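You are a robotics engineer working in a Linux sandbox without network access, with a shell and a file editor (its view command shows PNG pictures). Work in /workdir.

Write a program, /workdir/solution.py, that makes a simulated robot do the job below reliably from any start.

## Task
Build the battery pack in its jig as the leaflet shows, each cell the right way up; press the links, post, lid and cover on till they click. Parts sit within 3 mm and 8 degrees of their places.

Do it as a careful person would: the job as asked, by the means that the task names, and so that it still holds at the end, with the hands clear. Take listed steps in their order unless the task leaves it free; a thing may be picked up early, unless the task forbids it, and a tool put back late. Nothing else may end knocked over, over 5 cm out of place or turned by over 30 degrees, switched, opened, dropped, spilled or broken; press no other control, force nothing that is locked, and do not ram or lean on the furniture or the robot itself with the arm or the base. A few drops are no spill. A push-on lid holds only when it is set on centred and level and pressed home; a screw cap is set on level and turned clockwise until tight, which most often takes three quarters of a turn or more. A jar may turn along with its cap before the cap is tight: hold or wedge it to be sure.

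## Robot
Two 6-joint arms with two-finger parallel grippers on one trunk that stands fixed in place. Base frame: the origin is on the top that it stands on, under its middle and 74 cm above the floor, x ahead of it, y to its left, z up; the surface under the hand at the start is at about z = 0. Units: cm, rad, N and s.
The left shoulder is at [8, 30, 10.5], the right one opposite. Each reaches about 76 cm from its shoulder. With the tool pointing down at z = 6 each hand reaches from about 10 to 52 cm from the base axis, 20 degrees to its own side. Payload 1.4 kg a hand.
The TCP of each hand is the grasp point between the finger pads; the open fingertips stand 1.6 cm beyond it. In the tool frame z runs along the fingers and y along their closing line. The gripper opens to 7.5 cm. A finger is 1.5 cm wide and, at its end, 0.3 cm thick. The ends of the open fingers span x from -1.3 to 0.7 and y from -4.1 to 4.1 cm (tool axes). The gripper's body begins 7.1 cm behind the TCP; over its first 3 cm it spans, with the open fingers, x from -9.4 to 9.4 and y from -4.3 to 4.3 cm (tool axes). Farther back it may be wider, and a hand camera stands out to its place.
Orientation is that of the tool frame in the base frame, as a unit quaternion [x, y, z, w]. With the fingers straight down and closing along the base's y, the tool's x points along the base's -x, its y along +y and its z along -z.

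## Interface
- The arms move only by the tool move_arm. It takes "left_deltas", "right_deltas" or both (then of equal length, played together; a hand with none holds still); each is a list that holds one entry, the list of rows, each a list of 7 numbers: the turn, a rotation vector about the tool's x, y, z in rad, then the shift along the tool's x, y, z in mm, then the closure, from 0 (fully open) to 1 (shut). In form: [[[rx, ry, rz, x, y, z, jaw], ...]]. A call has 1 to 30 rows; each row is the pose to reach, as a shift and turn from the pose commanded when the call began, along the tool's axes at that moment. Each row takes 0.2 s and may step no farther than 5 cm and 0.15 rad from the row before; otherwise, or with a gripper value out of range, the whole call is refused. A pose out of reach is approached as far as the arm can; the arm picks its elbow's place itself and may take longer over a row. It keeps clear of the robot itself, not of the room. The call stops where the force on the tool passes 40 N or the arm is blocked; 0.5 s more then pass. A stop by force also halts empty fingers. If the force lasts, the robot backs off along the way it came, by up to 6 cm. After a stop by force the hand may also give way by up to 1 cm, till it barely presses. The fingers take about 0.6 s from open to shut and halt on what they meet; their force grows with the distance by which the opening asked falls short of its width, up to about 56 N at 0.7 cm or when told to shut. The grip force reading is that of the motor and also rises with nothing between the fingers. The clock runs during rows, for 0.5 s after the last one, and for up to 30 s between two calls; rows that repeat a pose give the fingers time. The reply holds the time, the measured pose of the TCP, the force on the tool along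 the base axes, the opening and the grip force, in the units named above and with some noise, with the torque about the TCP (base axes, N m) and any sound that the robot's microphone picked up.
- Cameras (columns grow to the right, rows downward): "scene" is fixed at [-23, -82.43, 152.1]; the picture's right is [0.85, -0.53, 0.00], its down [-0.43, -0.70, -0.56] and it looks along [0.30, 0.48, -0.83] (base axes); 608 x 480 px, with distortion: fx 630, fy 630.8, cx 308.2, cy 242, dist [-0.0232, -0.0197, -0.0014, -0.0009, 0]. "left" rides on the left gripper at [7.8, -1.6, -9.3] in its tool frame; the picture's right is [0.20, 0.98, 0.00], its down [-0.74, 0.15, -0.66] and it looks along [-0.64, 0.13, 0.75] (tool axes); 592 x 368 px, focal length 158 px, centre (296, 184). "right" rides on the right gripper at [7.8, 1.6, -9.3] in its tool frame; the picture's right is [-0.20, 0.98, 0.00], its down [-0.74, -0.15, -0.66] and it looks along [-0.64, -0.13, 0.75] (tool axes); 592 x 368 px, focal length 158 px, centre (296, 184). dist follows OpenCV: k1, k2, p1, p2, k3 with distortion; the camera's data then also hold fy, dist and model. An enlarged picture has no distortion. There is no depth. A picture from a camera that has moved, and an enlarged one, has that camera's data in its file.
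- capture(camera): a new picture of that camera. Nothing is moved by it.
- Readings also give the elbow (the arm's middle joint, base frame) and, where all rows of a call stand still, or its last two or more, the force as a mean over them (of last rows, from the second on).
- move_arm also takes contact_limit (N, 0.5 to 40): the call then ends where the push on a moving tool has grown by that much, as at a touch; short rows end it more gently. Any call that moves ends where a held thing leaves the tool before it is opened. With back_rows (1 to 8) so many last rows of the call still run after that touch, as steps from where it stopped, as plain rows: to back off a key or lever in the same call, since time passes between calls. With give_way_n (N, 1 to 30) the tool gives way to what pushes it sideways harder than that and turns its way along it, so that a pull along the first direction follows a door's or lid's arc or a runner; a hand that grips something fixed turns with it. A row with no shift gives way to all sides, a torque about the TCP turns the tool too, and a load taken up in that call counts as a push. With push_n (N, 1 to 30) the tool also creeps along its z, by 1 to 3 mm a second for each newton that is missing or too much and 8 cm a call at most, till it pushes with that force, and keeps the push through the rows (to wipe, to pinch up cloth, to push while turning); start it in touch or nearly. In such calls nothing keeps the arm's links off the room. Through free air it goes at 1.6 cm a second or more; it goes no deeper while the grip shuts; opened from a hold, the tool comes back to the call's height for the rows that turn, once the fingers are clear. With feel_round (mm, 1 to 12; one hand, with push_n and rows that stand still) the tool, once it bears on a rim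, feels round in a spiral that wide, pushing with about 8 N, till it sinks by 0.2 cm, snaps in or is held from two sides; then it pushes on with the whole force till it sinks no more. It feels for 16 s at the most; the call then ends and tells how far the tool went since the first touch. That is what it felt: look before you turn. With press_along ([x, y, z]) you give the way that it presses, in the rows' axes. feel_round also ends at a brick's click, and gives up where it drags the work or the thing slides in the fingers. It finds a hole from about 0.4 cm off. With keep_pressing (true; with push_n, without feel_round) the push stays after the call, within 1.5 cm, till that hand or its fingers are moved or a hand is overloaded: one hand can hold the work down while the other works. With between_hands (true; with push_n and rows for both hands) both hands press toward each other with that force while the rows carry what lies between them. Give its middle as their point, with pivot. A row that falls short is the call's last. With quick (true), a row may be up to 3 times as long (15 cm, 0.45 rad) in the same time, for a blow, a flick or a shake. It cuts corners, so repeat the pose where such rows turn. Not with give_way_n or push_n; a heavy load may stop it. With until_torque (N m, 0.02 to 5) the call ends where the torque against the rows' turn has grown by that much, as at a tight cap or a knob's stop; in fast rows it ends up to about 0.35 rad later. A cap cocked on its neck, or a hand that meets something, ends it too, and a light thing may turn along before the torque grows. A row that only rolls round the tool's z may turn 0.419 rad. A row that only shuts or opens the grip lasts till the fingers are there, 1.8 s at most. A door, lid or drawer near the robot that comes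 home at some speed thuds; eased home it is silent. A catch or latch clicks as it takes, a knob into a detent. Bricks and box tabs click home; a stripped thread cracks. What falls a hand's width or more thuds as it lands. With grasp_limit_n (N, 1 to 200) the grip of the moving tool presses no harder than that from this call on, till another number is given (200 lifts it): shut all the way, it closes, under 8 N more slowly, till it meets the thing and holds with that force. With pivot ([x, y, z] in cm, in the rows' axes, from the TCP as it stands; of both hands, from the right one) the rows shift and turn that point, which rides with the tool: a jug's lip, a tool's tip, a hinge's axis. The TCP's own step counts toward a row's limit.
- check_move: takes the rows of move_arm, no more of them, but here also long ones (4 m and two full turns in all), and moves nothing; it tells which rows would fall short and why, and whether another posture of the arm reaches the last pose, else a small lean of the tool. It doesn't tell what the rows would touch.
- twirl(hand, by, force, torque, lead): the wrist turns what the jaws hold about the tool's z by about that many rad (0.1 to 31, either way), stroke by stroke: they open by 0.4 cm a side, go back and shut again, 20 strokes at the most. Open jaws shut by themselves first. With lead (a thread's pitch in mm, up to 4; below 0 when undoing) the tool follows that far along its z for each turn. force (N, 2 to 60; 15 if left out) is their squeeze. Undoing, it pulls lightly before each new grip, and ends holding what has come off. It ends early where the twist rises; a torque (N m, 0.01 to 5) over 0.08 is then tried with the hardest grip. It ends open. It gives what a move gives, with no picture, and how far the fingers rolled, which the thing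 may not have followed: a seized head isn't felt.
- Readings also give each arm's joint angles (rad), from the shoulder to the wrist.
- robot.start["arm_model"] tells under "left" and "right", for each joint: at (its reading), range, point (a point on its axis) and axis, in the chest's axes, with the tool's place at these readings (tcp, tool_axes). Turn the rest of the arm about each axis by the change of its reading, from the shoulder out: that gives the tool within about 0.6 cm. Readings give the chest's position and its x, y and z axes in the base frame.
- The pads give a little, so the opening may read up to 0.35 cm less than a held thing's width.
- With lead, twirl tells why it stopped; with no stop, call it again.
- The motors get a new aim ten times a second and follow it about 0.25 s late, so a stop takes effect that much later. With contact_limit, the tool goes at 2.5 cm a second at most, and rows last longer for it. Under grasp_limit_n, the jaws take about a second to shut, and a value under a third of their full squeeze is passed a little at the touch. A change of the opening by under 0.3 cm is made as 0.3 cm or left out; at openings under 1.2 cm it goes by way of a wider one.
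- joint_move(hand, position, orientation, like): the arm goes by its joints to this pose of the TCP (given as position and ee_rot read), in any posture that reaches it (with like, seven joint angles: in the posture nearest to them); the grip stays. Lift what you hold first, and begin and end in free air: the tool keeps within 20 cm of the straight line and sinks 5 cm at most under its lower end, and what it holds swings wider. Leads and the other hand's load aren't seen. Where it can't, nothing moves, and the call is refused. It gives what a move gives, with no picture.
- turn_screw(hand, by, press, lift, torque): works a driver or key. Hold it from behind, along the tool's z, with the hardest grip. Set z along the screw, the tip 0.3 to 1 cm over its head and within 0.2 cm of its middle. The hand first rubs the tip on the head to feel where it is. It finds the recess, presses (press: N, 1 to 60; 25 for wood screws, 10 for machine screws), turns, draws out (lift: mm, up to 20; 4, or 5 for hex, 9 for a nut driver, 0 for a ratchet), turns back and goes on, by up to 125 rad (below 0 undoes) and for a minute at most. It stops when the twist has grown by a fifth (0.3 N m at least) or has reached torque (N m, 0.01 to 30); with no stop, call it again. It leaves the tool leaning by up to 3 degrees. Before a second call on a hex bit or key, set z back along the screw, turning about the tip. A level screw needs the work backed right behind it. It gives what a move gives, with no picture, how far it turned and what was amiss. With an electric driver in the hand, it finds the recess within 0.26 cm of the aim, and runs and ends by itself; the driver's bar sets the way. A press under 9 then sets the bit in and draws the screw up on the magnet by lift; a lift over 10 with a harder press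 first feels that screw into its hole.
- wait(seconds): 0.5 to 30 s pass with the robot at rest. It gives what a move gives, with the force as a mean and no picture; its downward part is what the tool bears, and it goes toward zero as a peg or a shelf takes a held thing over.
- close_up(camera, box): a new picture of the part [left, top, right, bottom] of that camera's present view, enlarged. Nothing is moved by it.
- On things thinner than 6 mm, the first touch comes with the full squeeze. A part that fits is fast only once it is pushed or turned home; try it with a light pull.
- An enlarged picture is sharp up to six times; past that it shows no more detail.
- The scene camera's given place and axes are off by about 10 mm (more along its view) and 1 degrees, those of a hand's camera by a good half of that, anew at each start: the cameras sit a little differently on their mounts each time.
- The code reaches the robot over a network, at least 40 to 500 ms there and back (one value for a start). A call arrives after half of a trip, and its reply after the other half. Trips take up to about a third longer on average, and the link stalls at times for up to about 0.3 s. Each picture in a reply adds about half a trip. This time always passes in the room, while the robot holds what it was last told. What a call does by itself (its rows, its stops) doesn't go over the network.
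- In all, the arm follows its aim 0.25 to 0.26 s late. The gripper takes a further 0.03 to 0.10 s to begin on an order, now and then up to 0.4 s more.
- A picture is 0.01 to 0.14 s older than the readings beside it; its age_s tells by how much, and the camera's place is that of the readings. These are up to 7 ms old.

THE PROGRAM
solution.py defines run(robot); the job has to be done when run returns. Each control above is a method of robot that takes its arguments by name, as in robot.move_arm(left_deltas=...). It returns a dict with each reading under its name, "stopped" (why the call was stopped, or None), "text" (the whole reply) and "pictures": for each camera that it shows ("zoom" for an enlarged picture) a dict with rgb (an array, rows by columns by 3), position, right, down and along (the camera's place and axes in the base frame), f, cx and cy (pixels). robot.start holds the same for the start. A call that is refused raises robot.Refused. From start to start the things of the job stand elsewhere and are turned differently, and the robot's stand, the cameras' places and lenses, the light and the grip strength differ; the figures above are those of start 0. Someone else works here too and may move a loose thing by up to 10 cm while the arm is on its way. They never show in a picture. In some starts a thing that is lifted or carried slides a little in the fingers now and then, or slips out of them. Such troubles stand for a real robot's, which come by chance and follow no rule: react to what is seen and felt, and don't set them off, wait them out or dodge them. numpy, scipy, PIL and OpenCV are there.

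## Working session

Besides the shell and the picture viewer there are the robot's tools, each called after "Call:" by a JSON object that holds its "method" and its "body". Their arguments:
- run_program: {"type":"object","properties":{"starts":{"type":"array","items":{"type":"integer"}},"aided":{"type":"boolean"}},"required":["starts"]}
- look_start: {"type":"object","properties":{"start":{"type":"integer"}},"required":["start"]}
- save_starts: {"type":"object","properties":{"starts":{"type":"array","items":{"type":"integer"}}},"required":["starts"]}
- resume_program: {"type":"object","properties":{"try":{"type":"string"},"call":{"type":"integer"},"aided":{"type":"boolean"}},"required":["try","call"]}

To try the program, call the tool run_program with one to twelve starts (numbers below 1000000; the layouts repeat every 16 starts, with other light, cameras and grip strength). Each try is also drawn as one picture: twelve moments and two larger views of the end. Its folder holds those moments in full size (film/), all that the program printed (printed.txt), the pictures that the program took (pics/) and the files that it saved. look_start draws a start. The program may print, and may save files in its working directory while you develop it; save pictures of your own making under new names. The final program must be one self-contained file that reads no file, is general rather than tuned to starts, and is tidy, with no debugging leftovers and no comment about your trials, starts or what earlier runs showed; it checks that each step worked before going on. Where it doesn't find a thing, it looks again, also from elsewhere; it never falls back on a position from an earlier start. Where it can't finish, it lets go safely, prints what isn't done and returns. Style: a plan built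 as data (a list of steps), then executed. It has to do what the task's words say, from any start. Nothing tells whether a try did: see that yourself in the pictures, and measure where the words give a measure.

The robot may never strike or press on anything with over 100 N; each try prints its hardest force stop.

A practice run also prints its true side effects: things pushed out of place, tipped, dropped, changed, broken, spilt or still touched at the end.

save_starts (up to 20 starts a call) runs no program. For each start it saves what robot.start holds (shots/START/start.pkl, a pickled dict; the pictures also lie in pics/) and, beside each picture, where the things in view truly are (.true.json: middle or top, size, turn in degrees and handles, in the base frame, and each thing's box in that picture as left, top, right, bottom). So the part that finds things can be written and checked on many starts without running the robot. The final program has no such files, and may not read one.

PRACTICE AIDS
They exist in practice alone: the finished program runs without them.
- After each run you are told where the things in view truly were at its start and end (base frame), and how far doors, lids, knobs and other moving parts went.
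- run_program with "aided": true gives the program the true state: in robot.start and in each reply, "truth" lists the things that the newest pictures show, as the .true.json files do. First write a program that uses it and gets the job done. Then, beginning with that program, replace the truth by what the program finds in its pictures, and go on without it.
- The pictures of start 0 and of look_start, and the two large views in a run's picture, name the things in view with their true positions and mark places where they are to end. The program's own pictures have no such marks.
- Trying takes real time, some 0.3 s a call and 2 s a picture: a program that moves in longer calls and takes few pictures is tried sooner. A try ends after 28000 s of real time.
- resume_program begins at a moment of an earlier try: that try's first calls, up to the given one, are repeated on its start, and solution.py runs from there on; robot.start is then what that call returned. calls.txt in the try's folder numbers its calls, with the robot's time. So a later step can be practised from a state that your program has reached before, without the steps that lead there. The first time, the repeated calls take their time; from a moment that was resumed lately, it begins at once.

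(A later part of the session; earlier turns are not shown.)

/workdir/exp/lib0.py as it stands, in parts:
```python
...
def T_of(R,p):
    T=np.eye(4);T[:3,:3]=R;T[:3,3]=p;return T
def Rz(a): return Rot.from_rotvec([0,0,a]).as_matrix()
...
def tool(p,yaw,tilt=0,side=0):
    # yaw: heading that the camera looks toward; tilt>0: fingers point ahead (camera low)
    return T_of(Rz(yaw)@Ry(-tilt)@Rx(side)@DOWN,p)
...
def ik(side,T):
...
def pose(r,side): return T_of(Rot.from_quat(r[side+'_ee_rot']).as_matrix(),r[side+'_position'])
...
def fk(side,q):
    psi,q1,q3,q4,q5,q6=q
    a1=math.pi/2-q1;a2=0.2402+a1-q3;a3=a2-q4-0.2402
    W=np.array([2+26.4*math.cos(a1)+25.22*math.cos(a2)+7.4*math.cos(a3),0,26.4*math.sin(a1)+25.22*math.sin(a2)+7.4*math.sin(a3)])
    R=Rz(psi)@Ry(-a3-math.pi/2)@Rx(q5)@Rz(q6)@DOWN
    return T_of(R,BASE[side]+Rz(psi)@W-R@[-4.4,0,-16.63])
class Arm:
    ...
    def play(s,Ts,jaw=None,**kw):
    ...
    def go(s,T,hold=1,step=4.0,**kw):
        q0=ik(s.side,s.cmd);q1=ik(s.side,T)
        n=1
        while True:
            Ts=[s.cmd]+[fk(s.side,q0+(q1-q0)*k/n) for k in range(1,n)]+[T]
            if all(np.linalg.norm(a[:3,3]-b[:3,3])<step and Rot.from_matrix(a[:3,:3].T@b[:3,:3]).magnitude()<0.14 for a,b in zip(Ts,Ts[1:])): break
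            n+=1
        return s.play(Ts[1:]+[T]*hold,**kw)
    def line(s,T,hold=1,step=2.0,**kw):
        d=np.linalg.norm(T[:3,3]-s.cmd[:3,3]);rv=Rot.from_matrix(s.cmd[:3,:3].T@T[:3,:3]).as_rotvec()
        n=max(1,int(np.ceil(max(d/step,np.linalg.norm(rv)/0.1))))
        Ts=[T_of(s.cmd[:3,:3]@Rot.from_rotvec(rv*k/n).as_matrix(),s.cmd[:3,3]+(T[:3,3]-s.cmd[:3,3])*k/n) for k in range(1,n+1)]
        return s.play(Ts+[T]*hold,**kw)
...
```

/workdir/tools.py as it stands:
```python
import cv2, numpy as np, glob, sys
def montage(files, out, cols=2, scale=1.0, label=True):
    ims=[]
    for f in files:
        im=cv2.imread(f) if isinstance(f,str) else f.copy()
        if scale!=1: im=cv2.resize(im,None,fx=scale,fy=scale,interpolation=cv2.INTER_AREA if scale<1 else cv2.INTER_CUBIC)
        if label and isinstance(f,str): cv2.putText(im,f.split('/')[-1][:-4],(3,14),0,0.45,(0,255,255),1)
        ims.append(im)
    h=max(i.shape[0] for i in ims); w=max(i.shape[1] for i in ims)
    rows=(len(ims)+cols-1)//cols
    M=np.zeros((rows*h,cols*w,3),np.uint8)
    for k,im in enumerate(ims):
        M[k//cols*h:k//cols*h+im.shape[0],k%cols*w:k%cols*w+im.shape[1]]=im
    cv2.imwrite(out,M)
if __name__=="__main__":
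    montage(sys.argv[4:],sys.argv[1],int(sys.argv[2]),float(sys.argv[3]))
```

```bash
cd /workdir; cat exp/vis0.py; cat exp/e4.py
```

```text
import numpy as np, cv2, math
from lib0 import *
def ring(L,W,r,z,c=(0,0),n=4):
    a=(np.arange(4)[:,None]*(math.pi/2)+np.linspace(0,math.pi/2,n+1)[None]).ravel()
    sx=np.repeat([1,-1,-1,1],n+1);sy=np.repeat([1,1,-1,-1],n+1)
    return np.c_[c[0]+sx*(L/2-r)+r*np.cos(a),c[1]+sy*(W/2-r)+r*np.sin(a),np.full(len(a),z)]
def circle(r,z,c=(0,0),n=32,ph=0):
    a=np.arange(n)*2*math.pi/n+ph;r=r/math.cos(math.pi/n)**0.66 if n>8 else r
    return np.c_[c[0]+r*np.cos(a),c[1]+r*np.sin(a),np.full(n,z)]
def rect(x0,x1,y0,y1,z): return np.array([[x1,y1,z],[x0,y1,z],[x0,y0,z],[x1,y0,z]],float)
def unit(v): return v/np.maximum(np.linalg.norm(v,axis=-1,keepdims=True),1e-12)
class Shape:
    def __init__(s): s.rows=[];s.solids=[]
    def loft(s,rings,paint,inner=True,foot=True):
        V=np.array(rings);N=np.roll(V,-1,1)
        F=unit(np.cross(N[:-1]-V[:-1]+N[1:]-V[1:],V[1:]-V[:-1]))
        up=unit(np.cross(V[0]-V[0].mean(0),N[0]-V[0].mean(0)).sum(0));n=V.shape[1]
        cap=np.tile(up,(1,n,1));G=np.concatenate([-cap,F,cap])
        k=0 if foot else 1
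        s.add(V[k:],N[k:],G[k:-1],G[k+1:],paint,inner);s.add(V[:-1],V[1:],np.roll(F,1,1),F,paint,inner)
        Ns=np.r_[F.reshape(-1,3),[-up,up]];Ps=np.r_[V[:-1].reshape(-1,3),V[[0,-1],0]]
        s.solids.append((Ns,(Ns*Ps).sum(1)));return s
    def add(s,A,B,N1,N2,paint,inner,flat=False):
        A,B,N1,N2=[np.reshape(x,(-1,3)) for x in (A,B,N1,N2)]
        sharp=((N1*N2).sum(1)<0.87)&inner|flat
        s.rows.append((A,B,N1,N2,sharp,np.full(len(A),paint)))
    def curve(s,P,normal,paint):
        n=np.tile(np.array(normal,float),(len(P),1));s.add(P,np.roll(P,-1,0),n,n,paint,True,True);return s
    def done(s):
        s.A,s.B,s.N1,s.N2,s.sharp,s.paint=[np.concatenate(x) for x in zip(*s.rows)];return s
def hidden(solids,P,C):
    D=C-P;L=np.linalg.norm(D,axis=1);out=np.zeros(len(P),bool)
    for N,d in solids:
        a=(d-0.015)-P@N.T;b=D@N.T
        with np.errstate(all='ignore'): t=a/b
        t0=np.where(b<0,t,-1).max(1);t1=np.where(b>0,t,1).min(1)
        out|=(t0<t1)&(t1*L>0.03)
    return out
def camT(p): return T_of(np.c_[p['right'],p['down'],p['along']],p['position'])
def ortho(T): return T_of(Rot.from_matrix(T[:3,:3]).as_matrix(),T[:3,3])
def xf(T,P): return P@T[:3,:3].T+T[:3,3]
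def proj(p,X): return p['f']*X[...,:2]/np.maximum(X[...,2:],0.5)+[p['cx']-0.5,p['cy']-0.5]
def samples(shape,M,p,step=5,occ=()):
    """M: object->camera"""
    C=np.linalg.inv(M)[:3,3];v=C-shape.A
    f1=(v*shape.N1).sum(1)>0;f2=(v*shape.N2).sum(1)>0
    idx=np.nonzero((f1!=f2)|(f1&f2&shape.sharp))[0]
    a=proj(p,xf(M,shape.A[idx]));b=proj(p,xf(M,shape.B[idx]));l=np.minimum(np.linalg.norm(b-a,axis=1),1500)
    cum=np.r_[0,np.cumsum(l)];at=np.arange(step/2,cum[-1],step);k=np.searchsorted(cum,at)-1
    t=(at-cum[k])/l[k];e=idx[k]
    P=shape.A[e]+t[:,None]*(shape.B[e]-shape.A[e]);X=xf(M,P);uv=proj(p,X)
    tan=unit(b-a)[k];h,w=p['rgb'].shape[:2]
    ok=(uv>3).all(1)&(uv[:,0]<w-4)&(uv[:,1]<h-4)&(X[:,2]>1)&~hidden(shape.solids,P,C)
    for sh,Mo in occ:
        I=np.linalg.inv(Mo);ok&=~hidden(sh.solids,xf(I,X),I[:3,3])
    return e[ok],t[ok],uv[ok],np.c_[tan[:,1],-tan[:,0]][ok]
def prep(p):
    if 'im' not in p: p['im']=cv2.GaussianBlur(p['rgb'].astype(np.float32),(0,0),0.7)
    return p['im']
def search(p,uv,n,reach,sig=None):
    im=prep(p);s=np.arange(-reach-1,reach+1.01,0.5);tan=np.c_[-n[:,1],n[:,0]]
    prof=0
    for k in (-1.5,0,1.5):
        g=(uv[:,None]+k*tan[:,None]+s[None,:,None]*n[:,None]).astype(np.float32)
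        prof=prof+cv2.remap(im,g[...,0],g[...,1],cv2.INTER_LINEAR,borderMode=cv2.BORDER_REPLICATE)/3
    d=prof[:,2:]-prof[:,:-2];lum=d.mean(2,keepdims=True)
    G=np.sqrt(lum[...,0]**2+2*((d-lum)**2).sum(2));s=s[1:-1]
    peak=(G[:,1:-1]>=G[:,:-2])&(G[:,1:-1]>G[:,2:])
    sc=np.where(peak,np.minimum(G[:,1:-1],25)*np.exp(-0.5*(s[1:-1]/(sig or reach*0.7))**2),0)
    j=sc.argmax(1)+1;i=np.arange(len(uv))
    a,b,c=G[i,j-1],G[i,j],G[i,j+1]
    off=s[j]+0.25*(a-c)/np.minimum(a-2*b+c,-1e-6)
    st=np.where(sc.max(1)>0,b,0)
    return np.where(st>0,off,0),np.clip((st-2)/8,0,1)
def delta(x): return T_of(Rot.from_rotvec(x[:3]).as_matrix(),x[3:])
def coarse(p,uv,n,reach,rolls=(0,),scales=(1,)):
    im=cv2.GaussianBlur(cv2.resize(prep(p),None,fx=.5,fy=.5,interpolation=cv2.INTER_AREA),(0,0),0.6)
    lum=im.mean(2,keepdims=True);im=np.dstack([lum,1.5*(im-lum)])
    gx=cv2.Sobel(im,-1,1,0)/8;gy=cv2.Sobel(im,-1,0,1)/8
    r=int(reach/2);maps=[]
    for a in np.arange(8)*math.pi/8:
        g=np.sqrt(((gx*math.cos(a)+gy*math.sin(a))**2).sum(2));o=np.sqrt(((-gx*math.sin(a)+gy*math.cos(a))**2).sum(2))
        maps.append(np.pad(cv2.GaussianBlur(np.clip(g-o,0,6),(0,0),1),r+60))
    best=(-1,);c=uv.mean(0)
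    for ro in rolls:
      for sc in scales:
        R=Rz(ro)[:2,:2];q=np.round(((uv-c)@R.T*sc+c+0.5)/2-0.5).astype(int)+60;m=n@R.T
        b=np.round(np.arctan2(m[:,1],m[:,0])/(math.pi/8)).astype(int)%8
        S=sum(maps[k][y:y+2*r+1,x:x+2*r+1] for k,(x,y) in zip(b,q))
        j=np.unravel_index(S.argmax(),S.shape)
        if S[j]>best[0]: best=(S[j],(uv-c)@R.T*sc+c+2*(np.array(j[::-1])-r))
    return best[1]
def solve(p,shape,M,e,t,tgt,n,w,prior,M0,scale):
    P=shape.A[e]+t[:,None]*(shape.B[e]-shape.A[e])
    for it in range(4):
        X=xf(M,P);r=((proj(p,X)-tgt)*n).sum(1)
        g=p['f']/X[:,2:]*np.c_[n,-(n*X[:,:2]).sum(1)/X[:,2]]@M[:3,:3]
        J=np.c_[np.cross(P,g),g];W=w/(1+(r/scale)**2)**2/scale**2*0.3
        D=np.linalg.inv(M0)@M;d=np.r_[Rot.from_matrix(D[:3,:3]).as_rotvec(),D[:3,3]]
        H=J.T@(J*W[:,None])+np.diag(1/prior**2)
        M=M@delta(-np.linalg.solve(H,J.T@(W*r)+d/prior**2))
    return M,r
def track(p,shape,M,reach=50,prior=(.08,.08,.08,2,2,2),occ=(),reaches=(8,6,4,3,2.5,2,2)):
    prior=np.array(prior,float);M0=M
    if reach:
        e,t,uv,n=samples(shape,M,p,6,occ)
        tgt=coarse(p,uv,n,reach,np.radians([-6,-3,0,3,6]),(0.92,1,1.08))
        M,r=solve(p,shape,M,np.r_[e,e],np.r_[t,t],np.r_[tgt,tgt],np.r_[np.tile([1.,0],(len(e),1)),np.tile([0.,1],(len(e),1))],np.full(2*len(e),10.),prior,M0,60)
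    for rc in reaches:
        e,t,uv,n=samples(shape,M,p,4,occ);off,w=search(p,uv,n,rc)
        M,r=solve(p,shape,M,e,t,uv+n*off[:,None],n,w,prior,M0,max(1,rc/2.5))
    return M,float((w*(np.abs(r)<1)).mean())
def draw(p,items,k=2,occ=()):
    im=cv2.resize(p['rgb'][:,:,::-1],None,fx=k,fy=k,interpolation=cv2.INTER_CUBIC)
    for sh,M in items:
        e,t,uv,n=samples(sh,M,p,3,occ)
        for u,v in (uv+0.5)*k-0.5: im[int(round(v)),int(round(u))]=(255,0,255); im[int(round(v)),int(round(u))+1]=(255,255,255)
    return im
UP=(0,0,1)
PAR=dict(
 base=dict(L=13.9,W=5.6,r=0.92,z0=0.16,h1=2.47,L2=13.5,W2=5.2,r2=0.7,h2=3.0,hz=2.96,px=2.7,py=1.3,hr=1.162,sr=0.442,fw=1.0,ft=0.25,fh=5.4,fc=0.2,fi=0.05,tx=7.7,tw=1.4,t0=0.2,t1=2.0,lw=2.0,lp=2.484,l0=1.28,l1=2.07),
 jig=dict(L=19.55,W=8.77,r=0.48,h=0.2,bx=8.9,by=3.41,br=0.48,bz=0.6,rl=6.0,ri=2.855,rt=0.81,rh=1.2,cw=0.2,ch=0.2,ei=7.0,el=2.8,y0=0.8,y1=2.8),
 lid=dict(L=14.1,W=5.8,r=0.9,h=3.6,c=0.2,wx=-5.36,wl=2.3,ww=2.9),
 link=dict(L=4.4,W=1.6,r=0.5,h=0.95,c=0.1,sl=0.3,sw=1.15,p0=0.42,p1=1.95,pw=0.95),
 cover=dict(L=2.6,W=3.1,r=0.45,h=2.2,c=0.15),
 cell=dict(r=1.1,h=4.25,c=0.06,r1=0.98,r0=0.42,b0=3.35),
 post=dict(T=2.0,W=2.5,r=0.25,h=4.55,fw=4.4,fh=1.0,ft=2.0,fr=0.15,rx=1.3,c=0.15),
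 sens=dict(r=0.4,h=4.2,w0=3.0,c=0.06),
 block=dict(L=3.2,r=0.4,h=1.55,bx=2.5,br=0.48,bz=0.65,hr=0.46,tl=3.2,tw=1.76,th=0.2),
 rack=dict(L=20.8,W=9.2,r=0.42,h=1.25,px=4.2,py=2.7,hr=1.195))
def rail(x0,x1,i,o,h0,h,cw,ch,rot):
    R=Rz(rot)
    return [rect(x0,x1,a,o,z)@R.T for a,z in ((i,h0),(i,h-ch),(i+cw,h))]
def build(name,par=None):
    g=type('P',(),par or PAR[name]);s=Shape()
    if name=='base':
        s.loft([ring(g.L,g.W,g.r,g.z0),ring(g.L,g.W,g.r,g.h1)],1)
        s.loft([ring(g.L2,g.W2,g.r2,g.h1),ring(g.L2,g.W2,g.r2,g.h2)],1,foot=False)
        for i in range(5):
            for j in (-1,1):
                s.curve(circle(g.hr,g.hz,((i-2)*g.px,j*g.py)),UP,1)
                x=(i-2)*g.lp;s.curve(np.array([[x-g.lw/2,j*g.W/2,g.l0],[x+g.lw/2,j*g.W/2,g.l0],[x+g.lw/2,j*g.W/2,g.l1],[x-g.lw/2,j*g.W/2,g.l1]]),(0,j,0),2)
        s.curve(circle(g.sr,g.hz,(g.px/2,0)),UP,1)
        for x,y,a in [(-g.px/2,g.py,0),(-g.px/2,-g.py,0),(1.5*g.px,g.py,0),(1.5*g.px,-g.py,0),(-2*g.px,0,math.pi/2)]:
            s.loft([rect(-g.ft/2+w,g.ft/2-w,-g.fw/2+w,g.fw/2-w,z)@Rz(a).T+[x,y,0] for w,z in ((0,g.h2),(0,g.fh-g.fc),(g.fi,g.fh))],1,inner=False,foot=False)
        s.loft([rect(-g.tx,-g.L/2+.1,-g.tw/2,g.tw/2,z) for z in (g.t0,g.t1)],3)
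    if name=='jig':
        s.loft([ring(g.L,g.W,g.r,0.03),ring(g.L,g.W,g.r,g.h-0.04)],4,inner=False)
        for i in (-1,1):
            for j in (-1,1): s.loft([circle(g.br,z,(i*g.bx,j*g.by),6,math.pi/6) for z in (g.h+.1,g.bz)],5,inner=False)
            s.loft(rail(-g.rl,g.rl,g.ri,g.ri+g.rt,g.h,g.rh,g.cw,g.ch,0 if i>0 else math.pi),4)
            s.loft(rail(*sorted((i*g.y0,i*g.y1)),g.ei,g.ei+g.rt,g.h,g.rh,g.cw,g.ch,math.pi/2),3)
        s.loft(rail(-g.el,g.el,g.ei,g.ei+g.rt,g.h,g.rh,g.cw,g.ch,-math.pi/2),4)
    if name in('lid','link','cover'):
        s.loft([ring(g.L,g.W,g.r,0),ring(g.L,g.W,g.r,g.h-g.c),ring(g.L-2*g.c,g.W-2*g.c,g.r-g.c,g.h)],1,inner=False)
        if name=='lid': s.curve(rect(g.wx-g.wl/2,g.wx+g.wl/2,-g.ww/2,g.ww/2,g.h),UP,5)
        if name=='link':
            s.curve(rect(-g.sl/2,g.sl/2,-g.sw/2,g.sw/2,g.h),UP,5)
            for i in (-1,1): s.curve(rect(*sorted((i*g.p0,i*g.p1)),-g.pw/2,g.pw/2,g.h+.04),UP,4)
    if name=='cell':
        s.loft([circle(g.r,0),circle(g.r,g.h-g.c),circle(g.r-g.c,g.h)],1,inner=False)
        s.curve(circle(g.r1,g.h),UP,2);s.curve(circle(g.r0,g.h+.05),UP,2)
        P=circle(g.r+.005,g.b0);N=unit((P+np.roll(P,-1,0))*[1,1,0]);s.add(P,np.roll(P,-1,0),N,N,2,True,True)
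    if name=='post':
        s.loft([ring(g.T,g.W,g.r,g.fh),ring(g.T,g.W,g.r,g.h-g.c),ring(g.T-2*g.c,g.W-2*g.c,g.r-g.c,g.h)],5,inner=False,foot=False)
        s.loft([ring(g.ft,g.fw/2+g.rx,g.fr,z,(0,(g.fw/2-g.rx)/2)) for z in (0,g.fh)],5,inner=False)
        s.loft([ring(g.ft,g.fw/2-g.rx,g.fr,z,(0,-(g.fw/2+g.rx)/2)) for z in (0,g.fh)],2,inner=False)
    if name=='sens':
        s.loft([circle(g.r,1.8),circle(g.r,g.h-g.c),circle(g.r-g.c,g.h)],1,inner=False,foot=False)
        P=circle(g.r+.005,g.w0);N=unit((P+np.roll(P,-1,0))*[1,1,0]);s.add(P,np.roll(P,-1,0),N,N,2,True,True)
    if name=='block':
        s.loft([ring(g.L,g.L,g.r,z) for z in (0,g.h)],6);s.curve(circle(g.hr,g.h),UP,5)
        s.loft([rect(-g.tl,g.tl,-g.tw/2,g.tw/2,z) for z in (0,g.th)],4,inner=False)
        for i in (-1,1): s.loft([circle(g.br,z,(i*g.bx,0),6,math.pi/6) for z in (g.th+.1,g.bz)],5,inner=False)
    if name=='rack':
        s.loft([ring(g.L,g.W,g.r,z) for z in (0,g.h)],6)
        for i in range(5):
            for j in (-1,1): s.curve(circle(g.hr,g.h,((i-2)*g.px,j*g.py)),UP,6)
    return s.done()
def flat(x,y,yaw,z=0): return T_of(Rz(np.radians(yaw)),[x,y,z])
def run(robot):
    np.set_printoptions(precision=2,suppress=True,linewidth=200)
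    R=Arm(robot,'right',[]);rng=np.random.default_rng(0)
    def sh(T,d,r=(0,0,0)): return T_of(Rot.from_rotvec(r).as_matrix()@T[:3,:3],T[:3,3]+d)
    for P,yaw in (([28,0,9],1.73),([28,-30,9],1.73)):
        T0=tool(P,yaw);R.go(sh(T0,[0,0,2]));R.line(T0);psi=ik('right',T0)[0];Q=Rz(-psi)
        def err(T):
            M=pose(R.last,'right');return np.r_[Q@(M[:3,3]-T[:3,3])*10,np.degrees(Q@Rot.from_matrix(M[:3,:3]@T[:3,:3].T).as_rotvec())]
        def rep(name,f,n=7):
            E=[]
            for k in range(n):
                T=sh(T0,rng.uniform(-.2,.2,3));f(T);E.append(err(T))
            E=np.array(E);print(name,'mean',E.mean(0),'sd',E.std(0))
        def dither(amps):
            def f(T):
                q=ik('right',T);R.play([fk('right',q+a*np.array([.01,.01,.01,.02,.03,.03])) for a in amps]+[T])
            return f
        rep('plain',lambda T:R.play([T,T]))
        rep('dither',dither([1.3,-1.1,.9,-.7,.5,-.35,.2,-.1]))
        rep('dither slow',dither([1.3,1.3,-1,-1,.75,.75,-.5,-.5,.3,.3,-.15,-.15]))
        rep('dither big',dither([3,-2.5,2,-1.6,1.2,-.9,.6,-.3]))
        def appr(n):
            def f(T):
                S=sh(T,Q.T@[0,.5,1.2],Q.T@[.02,0,.03]);q0=ik('right',S);q=ik('right',T)
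                R.play([S,S]+[fk('right',q0+(q-q0)*k/n) for k in range(1,n+1)]+[T])
            return f
        rep('approach3',appr(3));rep('approach8',appr(8))
        T=sh(T0,[0,0,0]);appr(4)(T);print('desc',err(T))
        for k in range(1,5):
            U=sh(T,[0,0,-.4*k]);R.line(U,step=.2,hold=0);print('desc',err(U),R.last['right_ft_force'])
        R.last=robot.wait(seconds=2);print('wait',err(U))
        R.line(sh(T0,[0,0,2]))
```

View /workdir/start0/pics/000_scene.png

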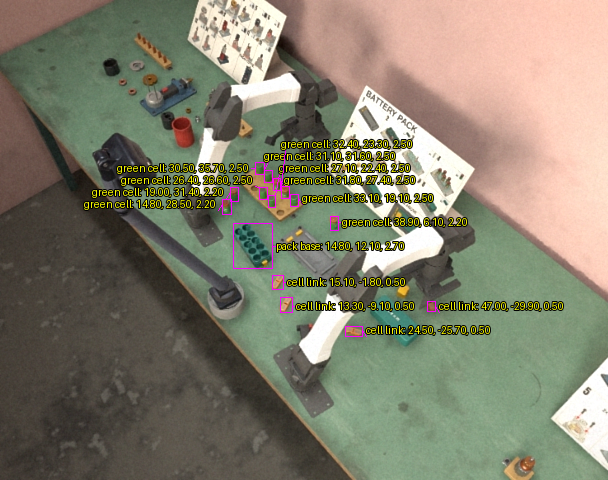

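```bash
cd /workdir; cat exp/show.py; python3 exp/show.py runs/006_start10/log.pkl 3 1 0 9 11 13 17 25 27 33 41 47 67 77; cat exp/d4.py | head -30; cat exp/d7.py; cat exp/dims.py
```

```text
import pickle,sys,cv2
sys.path.insert(0,'/workdir')
import tools
log=pickle.load(open(sys.argv[1],'rb'))
if len(sys.argv)==2:
    print([(i,l['tag']) for i,l in enumerate(log)])
else:
    ims=[]
    for i in sys.argv[4:]:
        l=log[int(i)];im=l['pic']['rgb'][:,:,::-1].copy()
        cv2.putText(im,i+' '+l['tag'],(3,14),0,0.5,(0,255,255),1);ims.append(im)
    tools.montage(ims,'/workdir/tmp/a.png',int(sys.argv[2]),float(sys.argv[3]))
from dims import *
from scipy.optimize import least_squares
obs=pickle.load(open('/workdir/tmp/obs10.pkl','rb'))
TT=dict(jig=flat(28.3,1.7,-81),base=flat(41.9,9.4,-91)@flat(.375,0,0),rack=flat(29.1,27.0,-81))
def mount(side):
    sg=-1 if side=='left' else 1
    return ortho(T_of(np.array([[-0.203*sg,0.979,0],[-0.738,-0.152*sg,-0.657],[-0.643,-0.133*sg,0.754]]).T,[7.75,1.6*sg,-9.27]))
def true_cam(p,side,x):
    C=ortho(camT(p));q=ik(side,C@np.linalg.inv(mount(side)))
    return fk(side,q+x[:6])@delta(x[6:12])@mount(side)
def res(x,show=False):
    out=[]
    for i,name,M in obs:
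        side=log[i]['side'];xs=x[:12] if side=='left' else x[12:24]
        T=TT[name]@(flat(x[24],x[25],0,x[26]) if name=='jig' else np.eye(4))
        D=np.linalg.inv(T)@true_cam(log[i]['pic'],side,xs)@M
        r=np.r_[np.degrees(Rot.from_matrix(D[:3,:3]).as_rotvec()),D[:3,3]*10];out.append(r/[.3,.3,.3,1,1,1])
        if show: print(i,side,name,r)
    return np.r_[np.concatenate(out),x[:24]/np.tile(np.r_[[.05]*6,[.01]*3,[.6]*3],2)]
if __name__=='__main__':
    s=least_squares(res,np.zeros(27),loss='soft_l1');res(s.x,True)
    for k in (0,12): print('dq',np.degrees(s.x[k:k+6]),'cam',np.degrees(s.x[k+6:k+9]),s.x[k+9:k+12])
    print(s.x[24:]);np.save('/workdir/tmp/cal10.npy',s.x)
from d6 import *
import d6
def fk2(side,q,dl):
    psi,q1,q3,q4,q5,q6=q
    a1=math.pi/2-q1;a2=0.2402+a1-q3;a3=a2-q4-0.2402
    l1,l2,l3=np.array([26.4,25.22,7.4])+dl[:3]
    W=np.array([2+dl[3]+l1*math.cos(a1)+l2*math.cos(a2)+l3*math.cos(a3),dl[4],l1*math.sin(a1)+l2*math.sin(a2)+l3*math.sin(a3)])
    R=Rz(psi)@Ry(-a3-math.pi/2)@Rx(q5)@Rz(q6)@DOWN
    return T_of(R,BASE[side]+Rz(psi)@W-R@[-4.4,0,-16.63])
names=dict(o=(0,6,.05),cr=(6,9,.01),ct=(9,12,.6),g=(12,18,.02),s=(18,24,.03),br=(24,27,.02),bt=(27,30,.5),l=(30,35,.3),c=(35,41,.03),e=(41,47,.03))
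N=47
def model(side,q,g,x):
    dq=x[:6]+x[12:18]*g+x[18:24]*np.sin(q-[0,.5,1.3,1.2,0,0])+x[35:41]*(np.cos(q-[0,.5,1.3,1.2,0,0])-1)+x[41:47]*np.tanh(g/0.1)*[0,0,0,1,1,0]
    O=T_of(np.eye(3),BASE[side])
    return O@delta(x[24:30])@np.linalg.inv(O)@fk2(side,q+dq,x[30:35])@delta(x[6:12])@mount(side)
def res(x):
    out=[]
    for (l,name,M,_),(q,g) in zip(obs,pre):
        side=l['side'];xs=x[:N] if side=='left' else x[N:2*N];k=list(TT).index(name);o=x[2*N+4*k:2*N+4*k+4]
        T=TT[name]@flat(*o);D=model(side,q,g,xs)@M;Rr=Rz(-q[0])
        out.append(np.r_[Rr@np.degrees(Rot.from_matrix(D[:3,:3]@T[:3,:3].T).as_rotvec()),Rr@(D[:3,3]-T[:3,3])*10])
    return np.concatenate(out)
if os.path.exists('/workdir/tmp/lin.pkl'): x0,r0,J=pickle.load(open('/workdir/tmp/lin.pkl','rb'))
else:
    x0=np.zeros(2*N+16);x0[:6]=np.radians([0,1.4,0,1.5,1.3,-1.9]);x0[N:N+6]=np.radians([1,0,0,-2.3,-1.9,0.5]);r0=res(x0)
    J=np.array([(res(x0+1e-5*e)-r0)/1e-5 for e in np.eye(len(x0))]).T;pickle.dump((x0,r0,J),open('/workdir/tmp/lin.pkl','wb'))
sig=np.concatenate([np.array([.2,.2,.2,.6,.6,.6])*(3 if l['tag']=='base_h' else 1) for l,*_ in obs])
def fit(mode,verbose=True):
    sd=np.full(N,1e-7)
    for k in mode.split(): a,b,s=names[k];sd[a:b]=s
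    sd=np.r_[sd,sd,.5,.5,.3,.1,np.tile([.04,.04,.3,.03],3)];w=1/sig
    for it in range(8):
        A=J*w[:,None]*sd;x=sd*np.linalg.solve(A.T@A+np.eye(len(sd)),-A.T@(w*(r0-J@x0)));r=r0+J@(x-x0);w=1/sig/(1+(r/sig)**2)**.25
    print('MODE',mode,'rms',np.sqrt((r.reshape(-1,6)**2).mean(0)))
    if verbose:
      for k in (0,N): print('   ',' '.join('%s%s'%(n,x[k+a:k+b]*(57.3 if s<.1 else 1)) for n,(a,b,s) in names.items() if n in mode.split()))
      print('   ',x[2*N:])
    return x,r.reshape(-1,6)
if __name__=='__main__':
  np.set_printoptions(linewidth=250)
  for m in ('','g','s','br','br bt','l','g br','g s','g s c','g br bt','g br bt l','g s c e br bt l'): x,r=fit('o cr ct '+m,m in('g','g s','g br','g br bt','g s c e br bt l'))
  x,r=fit('o cr ct g br')
  print(r[[i for i,(l,*_) in enumerate(obs) if l['tag']=='base_h']])
import sys,json,os;sys.path[:0]=['/workdir/exp','/workdir']
from vis0 import *
import tools
np.set_printoptions(precision=2,suppress=True)
def fitdims(name,views,fixed=(),reaches=(5,4,3,3,2.5,2,2,2),bld=build,sd=0.3):
    par=dict(PAR[name]);keys=[k for k in par if k not in fixed];p0=np.array([par[k] for k in keys])
    for rc in reaches:
        sh=bld(name,par);dsh=[]
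        for k in keys:
            q=dict(par);q[k]+=1e-4;s2=bld(name,q);dsh.append(((s2.A-sh.A)/1e-4,(s2.B-sh.B)/1e-4))
        dA=np.array([d[0] for d in dsh]);dB=np.array([d[1] for d in dsh])
        nk=len(keys);N=nk+6*len(views);H=np.zeros((N,N));b=np.zeros(N);qs=[]
        H[:nk,:nk]+=np.eye(nk)/sd**2;b[:nk]+=(np.array([par[k] for k in keys])-p0)/sd**2
        for vi,v in enumerate(views):
            p,M=v['p'],v['M'];e,t,uv,n=samples(sh,M,p,3,v.get('occ',()));off,w=search(p,uv,n,rc);r=-off
            P=sh.A[e]+t[:,None]*(sh.B[e]-sh.A[e]);X=xf(M,P)
            g=p['f']/X[:,2:]*np.c_[n,-(n*X[:,:2]).sum(1)/X[:,2]]@M[:3,:3]
            Jp=((dA[:,e]+t[:,None]*(dB[:,e]-dA[:,e]))*g).sum(2).T
            J=np.c_[Jp,np.cross(P,g),g];sc=max(0.8,rc/2.5);W=w/(1+(r/sc)**2)**2/sc**2*0.3
            ix=np.r_[np.arange(nk),nk+6*vi+np.arange(6)]
            H[np.ix_(ix,ix)]+=J.T@(J*W[:,None]);b[ix]+=J.T@(W*r)
            D=np.linalg.inv(v['M0'])@M;d=np.r_[Rot.from_matrix(D[:3,:3]).as_rotvec(),D[:3,3]];pr=np.array(v['prior'])
            H[ix[nk:],ix[nk:]]+=1/pr**2;b[ix[nk:]]+=d/pr**2;qs.append((w*(np.abs(r)<1)).mean())
        x=-np.linalg.solve(H,b)
        for k,d in zip(keys,x): par[k]+=d
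        for vi,v in enumerate(views): v['M']=v['M']@delta(x[nk+6*vi:nk+6*vi+6])
    s=np.sqrt(np.diag(np.linalg.inv(H)))
    print(name,'q',np.array(qs));print('  ',', '.join('%s=%.3f(%.0f)'%(k,par[k],1000*e) for k,e in zip(keys,s)))
    PAR[name]=par;return par
def view(name,p,T,reach=70,prior=None,bld=build):
    scene=p['rgb'].shape[0]==480
    prior=prior or ((.015,.015,.03,2,2,2) if scene else (.06,.06,.08,2,2,2))
    M0=np.linalg.inv(ortho(camT(p)))@T;M,q=track(p,bld(name),M0,reach,prior)
    return dict(p=p,M=M,M0=M0,prior=prior)
log=pickle.load(open('/workdir/runs/006_start10/log.pkl','rb'))
S={s:{l['tag']:l for l in pickle.load(open(f'/workdir/runs/007_start{s}/log.pkl','rb'))} for s in (2,9,10,12,16)}
def tru(s,n): return [t for t in S[s]['base']['truth'] if t['name']==n]
def sv(name,s,tag,T):
    p=S[s][tag]['pic']
    # the scene camera's error is shared by its pictures: take it from the base
    pb=S[s]['base']['pic'];t=tru(s,'pack base')[0];Tb=flat(*t['centre'][:2],t['yaw'])@flat(.37,0,0)
    if 'E' not in S[s]: S[s]['E']=Tb@np.linalg.inv(view('base',pb,Tb,110)['M'])
    C=S[s]['E'];p=dict(p,position=C[:3,3],right=C[:3,0],down=C[:3,1],along=C[:3,2])
    return view(name,p,T,40)
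def show(name,views,ids,cols=3,k=1,bld=build):
    tools.montage([draw(views[i]['p'],[(bld(name),views[i]['M'])],k) for i in ids],'/workdir/tmp/a.png',cols)
if __name__=='__main__':
    V=[view('base',log[i]['pic'],flat(41.9,9.05,-91)) for i in (67,69,71,73,75)]
    for s in S:
        t=tru(s,'pack base')[0];V.append(sv('base',s,'base',flat(*t['centre'][:2],t['yaw'])@flat(.37,0,0)))
    fitdims('base',V,fixed=('W',))
    V2=[]
    for s in S:
        c=tru(s,'heat sensor')[0]['centre'];V2.append(sv('jig',s,'jig',flat(c[0]-16.7,c[1]+12.3,-81)))
    fitdims('jig',V2,fixed=('L',),reaches=(9,8,7,6,5,4,3,3,2,2))
    V2+=[view('jig',log[i]['pic'],flat(28.5,1.7,-81)) for i in (47,49,51,53,55,57,59,61,63,65)]
    fitdims('jig',V2,fixed=('L',))
    for s,v in zip(S,V2): print(s,(S[s]['E']@v['M'])[:3,3])
    tools.montage([draw(v['p'],[(build(n),v['M'])],1) for n,v in (('base',V[5]),('base',V[6]),('base',V[9]),('jig',V2[0]),('jig',V2[3]),('jig',V2[7]))],'/workdir/tmp/a.png',3)
def multi(name,p,T,n=12,reach=70,C=None,prior=(.06,.06,.08,2,2,2),sd=[.04,.04,.02,.4,.4,.3],good=0.85):
    best=None;rng=np.random.default_rng(0);M0=np.linalg.inv(ortho(camT(p)) if C is None else C)@T;sh=build(name)
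    for k in range(n):
        M,q=track(p,sh,M0@delta(rng.normal(size=6)*sd*(k>0)),reach,prior)
        if best is None or q>best[0]: best=(q,M)
        if q>good:break
    return dict(p=p,M=best[1],M0=M0,prior=prior,q=best[0])
```

View /workdir/tmp/a.png

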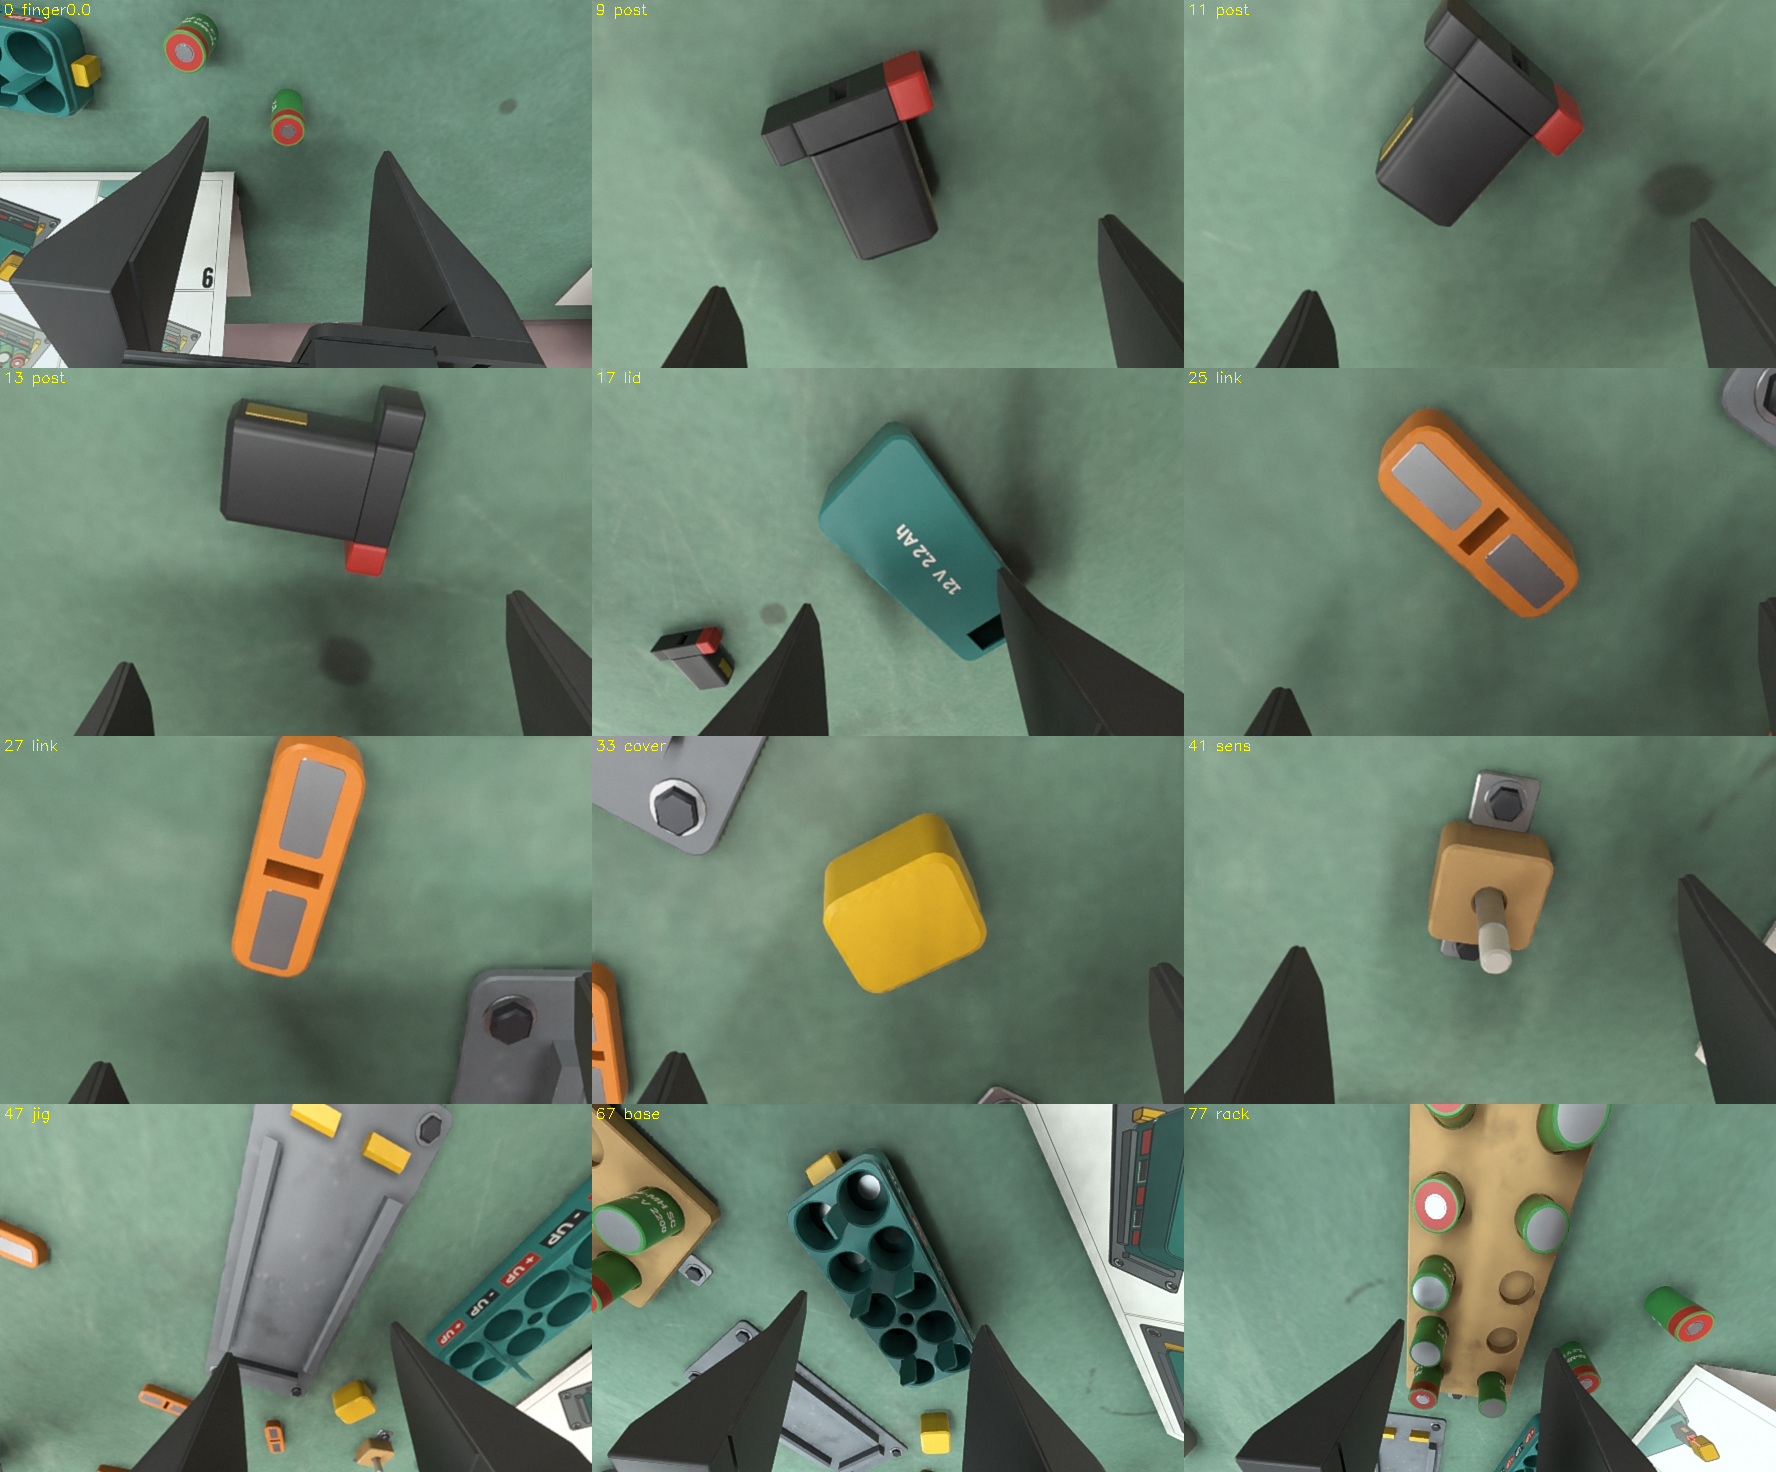

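```bash
cd /workdir; cat runs/010_start10/printed.txt | head -20;  cat runs/010_start26/printed.txt | head -20; python3 - <<'E'
import json,pickle
for s in range(16):
    st=pickle.load(open(f'/workdir/shots/{s}/start.pkl','rb'))
    print(s,st['left_position'],st['right_position'])
E
ls shots/0 shots/0/pics; cat shots/0/pics/*scene*.true.json | head -c 1500
```

```text
plain mean [-0.52  0.62  1.83  0.27 -0.06  0.02] sd [0.9  0.91 1.69 0.04 0.17 0.13]
Traceback (most recent call last):
  File "solution.py", line 98, in run
    rep('dither',dither([1.3,-1.1,.9,-.7,.5,-.35,.2,-.1]))
    ~~~^^^^^^^^^^^^^^^^^^^^^^^^^^^^^^^^^^^^^^^^^^^^^^^^^^^
  File "solution.py", line 91, in rep
    T=sh(T0,rng.uniform(-.2,.2,3));f(T);E.append(err(T))
                                   ~^^^
  File "solution.py", line 95, in f
    q=ik('right',T);R.play([fk('right',q+a*np.array([.01,.01,.01,.02,.03,.03])) for a in amps]+[T])
                    ~~~~~~^^^^^^^^^^^^^^^^^^^^^^^^^^^^^^^^^^^^^^^^^^^^^^^^^^^^^^^^^^^^^^^^^^^^^^^^^
  File "solution.py", line 49, in play
    r=s.r.move_arm(**{s.side+'_deltas':[[[float(v) for v in row] for row in rows]]},**kw)
plain mean [-0.69 -0.41  1.66 -0.01 -0.16 -0.08] sd [1.01 0.8  1.34 0.02 0.14 0.07]
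Traceback (most recent call last):
  File "solution.py", line 98, in run
    rep('dither',dither([1.3,-1.1,.9,-.7,.5,-.35,.2,-.1]))
    ~~~^^^^^^^^^^^^^^^^^^^^^^^^^^^^^^^^^^^^^^^^^^^^^^^^^^^
  File "solution.py", line 91, in rep
    T=sh(T0,rng.uniform(-.2,.2,3));f(T);E.append(err(T))
                                   ~^^^
  File "solution.py", line 95, in f
    q=ik('right',T);R.play([fk('right',q+a*np.array([.01,.01,.01,.02,.03,.03])) for a in amps]+[T])
                    ~~~~~~^^^^^^^^^^^^^^^^^^^^^^^^^^^^^^^^^^^^^^^^^^^^^^^^^^^^^^^^^^^^^^^^^^^^^^^^^
  File "solution.py", line 49, in play
    r=s.r.move_arm(**{s.side+'_deltas':[[[float(v) for v in row] for row in rows]]},**kw)
0 [39.6, 29.6, 11.53] [39.71, -29.64, 12.12]
1 [39.8, 29.62, 11.98] [39.7, -29.67, 12.06]
2 [39.7, 29.55, 12.52] [39.81, -29.55, 12.66]
3 [39.75, 29.64, 11.55] [39.74, -29.61, 12.1]
4 [39.73, 29.62, 12.48] [39.68, -29.59, 11.65]
5 [39.56, 29.58, 11.48] [39.67, -29.59, 12.05]
6 [39.63, 29.63, 11.48] [39.81, -29.66, 12.03]
7 [39.77, 29.55, 12.48] [39.84, -29.61, 11.67]
8 [39.67, 29.65, 11.52] [18.81, -62.9, 11.86]
9 [39.88, 29.59, 11.46] [18.83, -62.88, 11.84]
10 [39.77, 29.63, 11.93] [39.54, -29.65, 12.37]
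11 [39.62, 29.57, 11.65] [39.63, -29.6, 12.25]
12 [39.6, 29.64, 11.58] [18.8, -62.82, 11.95]
13 [39.57, 29.59, 11.5] [18.77, -62.79, 11.88]
14 [39.69, 29.6, 11.51] [39.77, -29.58, 12.09]
15 [39.57, 29.56, 11.49] [39.76, -29.6, 12.04]
shots/0:
pics
start.pkl

shots/0/pics:
000_left.json
000_left.png
000_left.true.json
000_right.json
000_right.png
000_right.true.json
000_scene.json
000_scene.png
000_scene.true.json
{"time_s": 0.0, "things": [{"name": "pack base", "centre": [14.8, 12.1, 2.7], "size": [14.7, 5.6, 5.4], "yaw": 91.0, "tilt": 0, "foot_top_z": [0.0, 5.4], "box": [233, 223, 272, 268]}, {"name": "green cell", "centre": [14.8, 28.5, 2.2], "size": [2.2, 2.2, 4.3], "yaw": -84.0, "tilt": 0, "foot_top_z": [0.0, 4.3], "box": [222, 199, 231, 214]}, {"name": "green cell", "centre": [26.4, 26.6, 2.5], "size": [2.2, 2.2, 4.3], "yaw": -81.0, "tilt": 180, "foot_top_z": [0.3, 4.6], "box": [259, 187, 267, 199]}, {"name": "green cell", "centre": [19.0, 31.4, 2.2], "size": [2.2, 2.2, 4.3], "yaw": 161.0, "tilt": 0, "foot_top_z": [0.0, 4.3], "box": [230, 187, 238, 201]}, {"name": "green cell", "centre": [27.1, 22.4, 2.5], "size": [2.2, 2.2, 4.3], "yaw": -81.0, "tilt": 180, "foot_top_z": [0.3, 4.6], "box": [268, 195, 275, 207]}, {"name": "green cell", "centre": [38.9, 6.1, 2.2], "size": [2.2, 2.2, 4.3], "yaw": 60.0, "tilt": 0, "foot_top_z": [0.0, 4.3], "box": [330, 216, 338, 230]}, {"name": "green cell", "centre": [30.5, 35.7, 2.5], "size": [2.2, 2.2, 4.3], "yaw": -81.0, "tilt": 180, "foot_top_z": [0.3, 4.6], "box": [255, 162, 264, 174]}, {"name": "green cell", "centre": [31.8, 27.4, 2.5], "size": [2.2, 2.2, 4.3], "yaw": -81.0, "tilt": 0, "foot_top_z": [0.3, 4.6], "box": [273, 178, 280, 190]}, {"name": "green cell", "centre": [31.1, 31.6, 2.5], "size": [2.2, 2.2, 4.3], "yaw": -81.0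, "tilt": 180, "foot_top_z": [0.3, 4.6], "box": [264, 170, 272, 182]}, {"name": "green cell", "centre": [32.4, 23.3, 
```

```bash
cd /workdir; cat > exp/e5.py <<'E'
def run(robot):
    np.set_printoptions(precision=2,suppress=True,linewidth=200)
    R=Arm(robot,'right',[]);rng=np.random.default_rng(0);LOG=[]
    def sh(T,d,r=(0,0,0)): return T_of(Rot.from_rotvec(r).as_matrix()@T[:3,:3],T[:3,3]+d)
    out=open('out.txt','w')
    def pr(*a): print(*a,file=out,flush=True)
    for P,yaw in (([28,0,10],1.73),):
        T0=tool(P,yaw);R.go(sh(T0,[0,0,2]));R.line(T0);psi=ik('right',T0)[0];Q=Rz(-psi)
        def err(T):
            M=pose(R.last,'right');return np.r_[Q@(M[:3,3]-T[:3,3])*10,np.degrees(Q@Rot.from_matrix(M[:3,:3]@T[:3,:3].T).as_rotvec())]
        def qerr(T): return (ik('right',pose(R.last,'right'))-ik('right',T))*1000
        def rep(name,f,n=6):
            E=[];F=[]
            for k in range(n):
                T=sh(T0,rng.uniform(-.2,.2,3));f(T);E.append(err(T));F.append(qerr(T))
            E=np.array(E);F=np.array(F);pr(name,'mean',E.mean(0),'sd',E.std(0),'q',F.mean(0),F.std(0))
        def dither(amps):
            def f(T):
                q=ik('right',T);R.play([fk('right',q+a*np.array([.01,.01,.01,.015,.015,.015])) for a in amps]+[T])
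            return f
        rep('plain',lambda T:R.play([T,T]))
        rep('dither',dither([1.3,-1.1,.9,-.7,.5,-.35,.2,-.1]))
        rep('dither slow',dither([1.3,1.3,-1,-1,.75,.75,-.5,-.5,.3,.3,-.15,-.15]))
        rep('dither long',dither([(-1)**k*(1.4-.07*k) for k in range(20)]))
        def appr(n):
            def f(T):
                S=sh(T,Q.T@[0,.5,1.2],Q.T@[.02,0,.03]);q0=ik('right',S);q=ik('right',T)
                R.play([S,S]+[fk('right',q0+(q-q0)*k/n) for k in range(1,n+1)]+[T])
            return f
        rep('approach3',appr(3));rep('approach8',appr(8))
        T=sh(T0,[0,0,0]);appr(4)(T);pr('desc',err(T))
        for k in range(1,7):
            U=sh(T,[0,0,-.4*k]);R.line(U,step=.2,hold=0);pr('desc',err(U),qerr(U),R.last['right_ft_force'])
        R.last=robot.wait(seconds=2);pr('wait',err(U))
        R.line(sh(T0,[0,0,2]))
    T0=tool([36,-22,4],0);R.go(sh(T0,[0,0,8]),jaw=1);R.line(T0);Q=Rz(-ik('right',T0)[0])
    r=R.play([sh(T0,[0,0,-.3*k]) for k in range(1,15)],contact_limit=3);pr(r['text'])
    T1=pose(r,'right');R.cmd=T1
    for k in range(1,9):
        U=sh(T1,[0,0,-.25*k]);r=R.play([U,U,U]);pr('press',k*2.5,err(T1),r['right_ft_force'],r['right_mean force'],r['stopped'])
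        if r['stopped']:break
    R.cmd=U;R.line(sh(T1,[0,0,1]));pr(err(sh(T1,[0,0,1])))
    r=R.play([R.cmd]*10,push_n=20);pr(r['text'],err(T1))
    R.cmd=pose(r,'right');r=R.line(sh(R.cmd,[0,0,3]));pr(err(R.cmd))
E
cat exp/lib0.py exp/e5.py > solution.py
```

```text
(no output)
```

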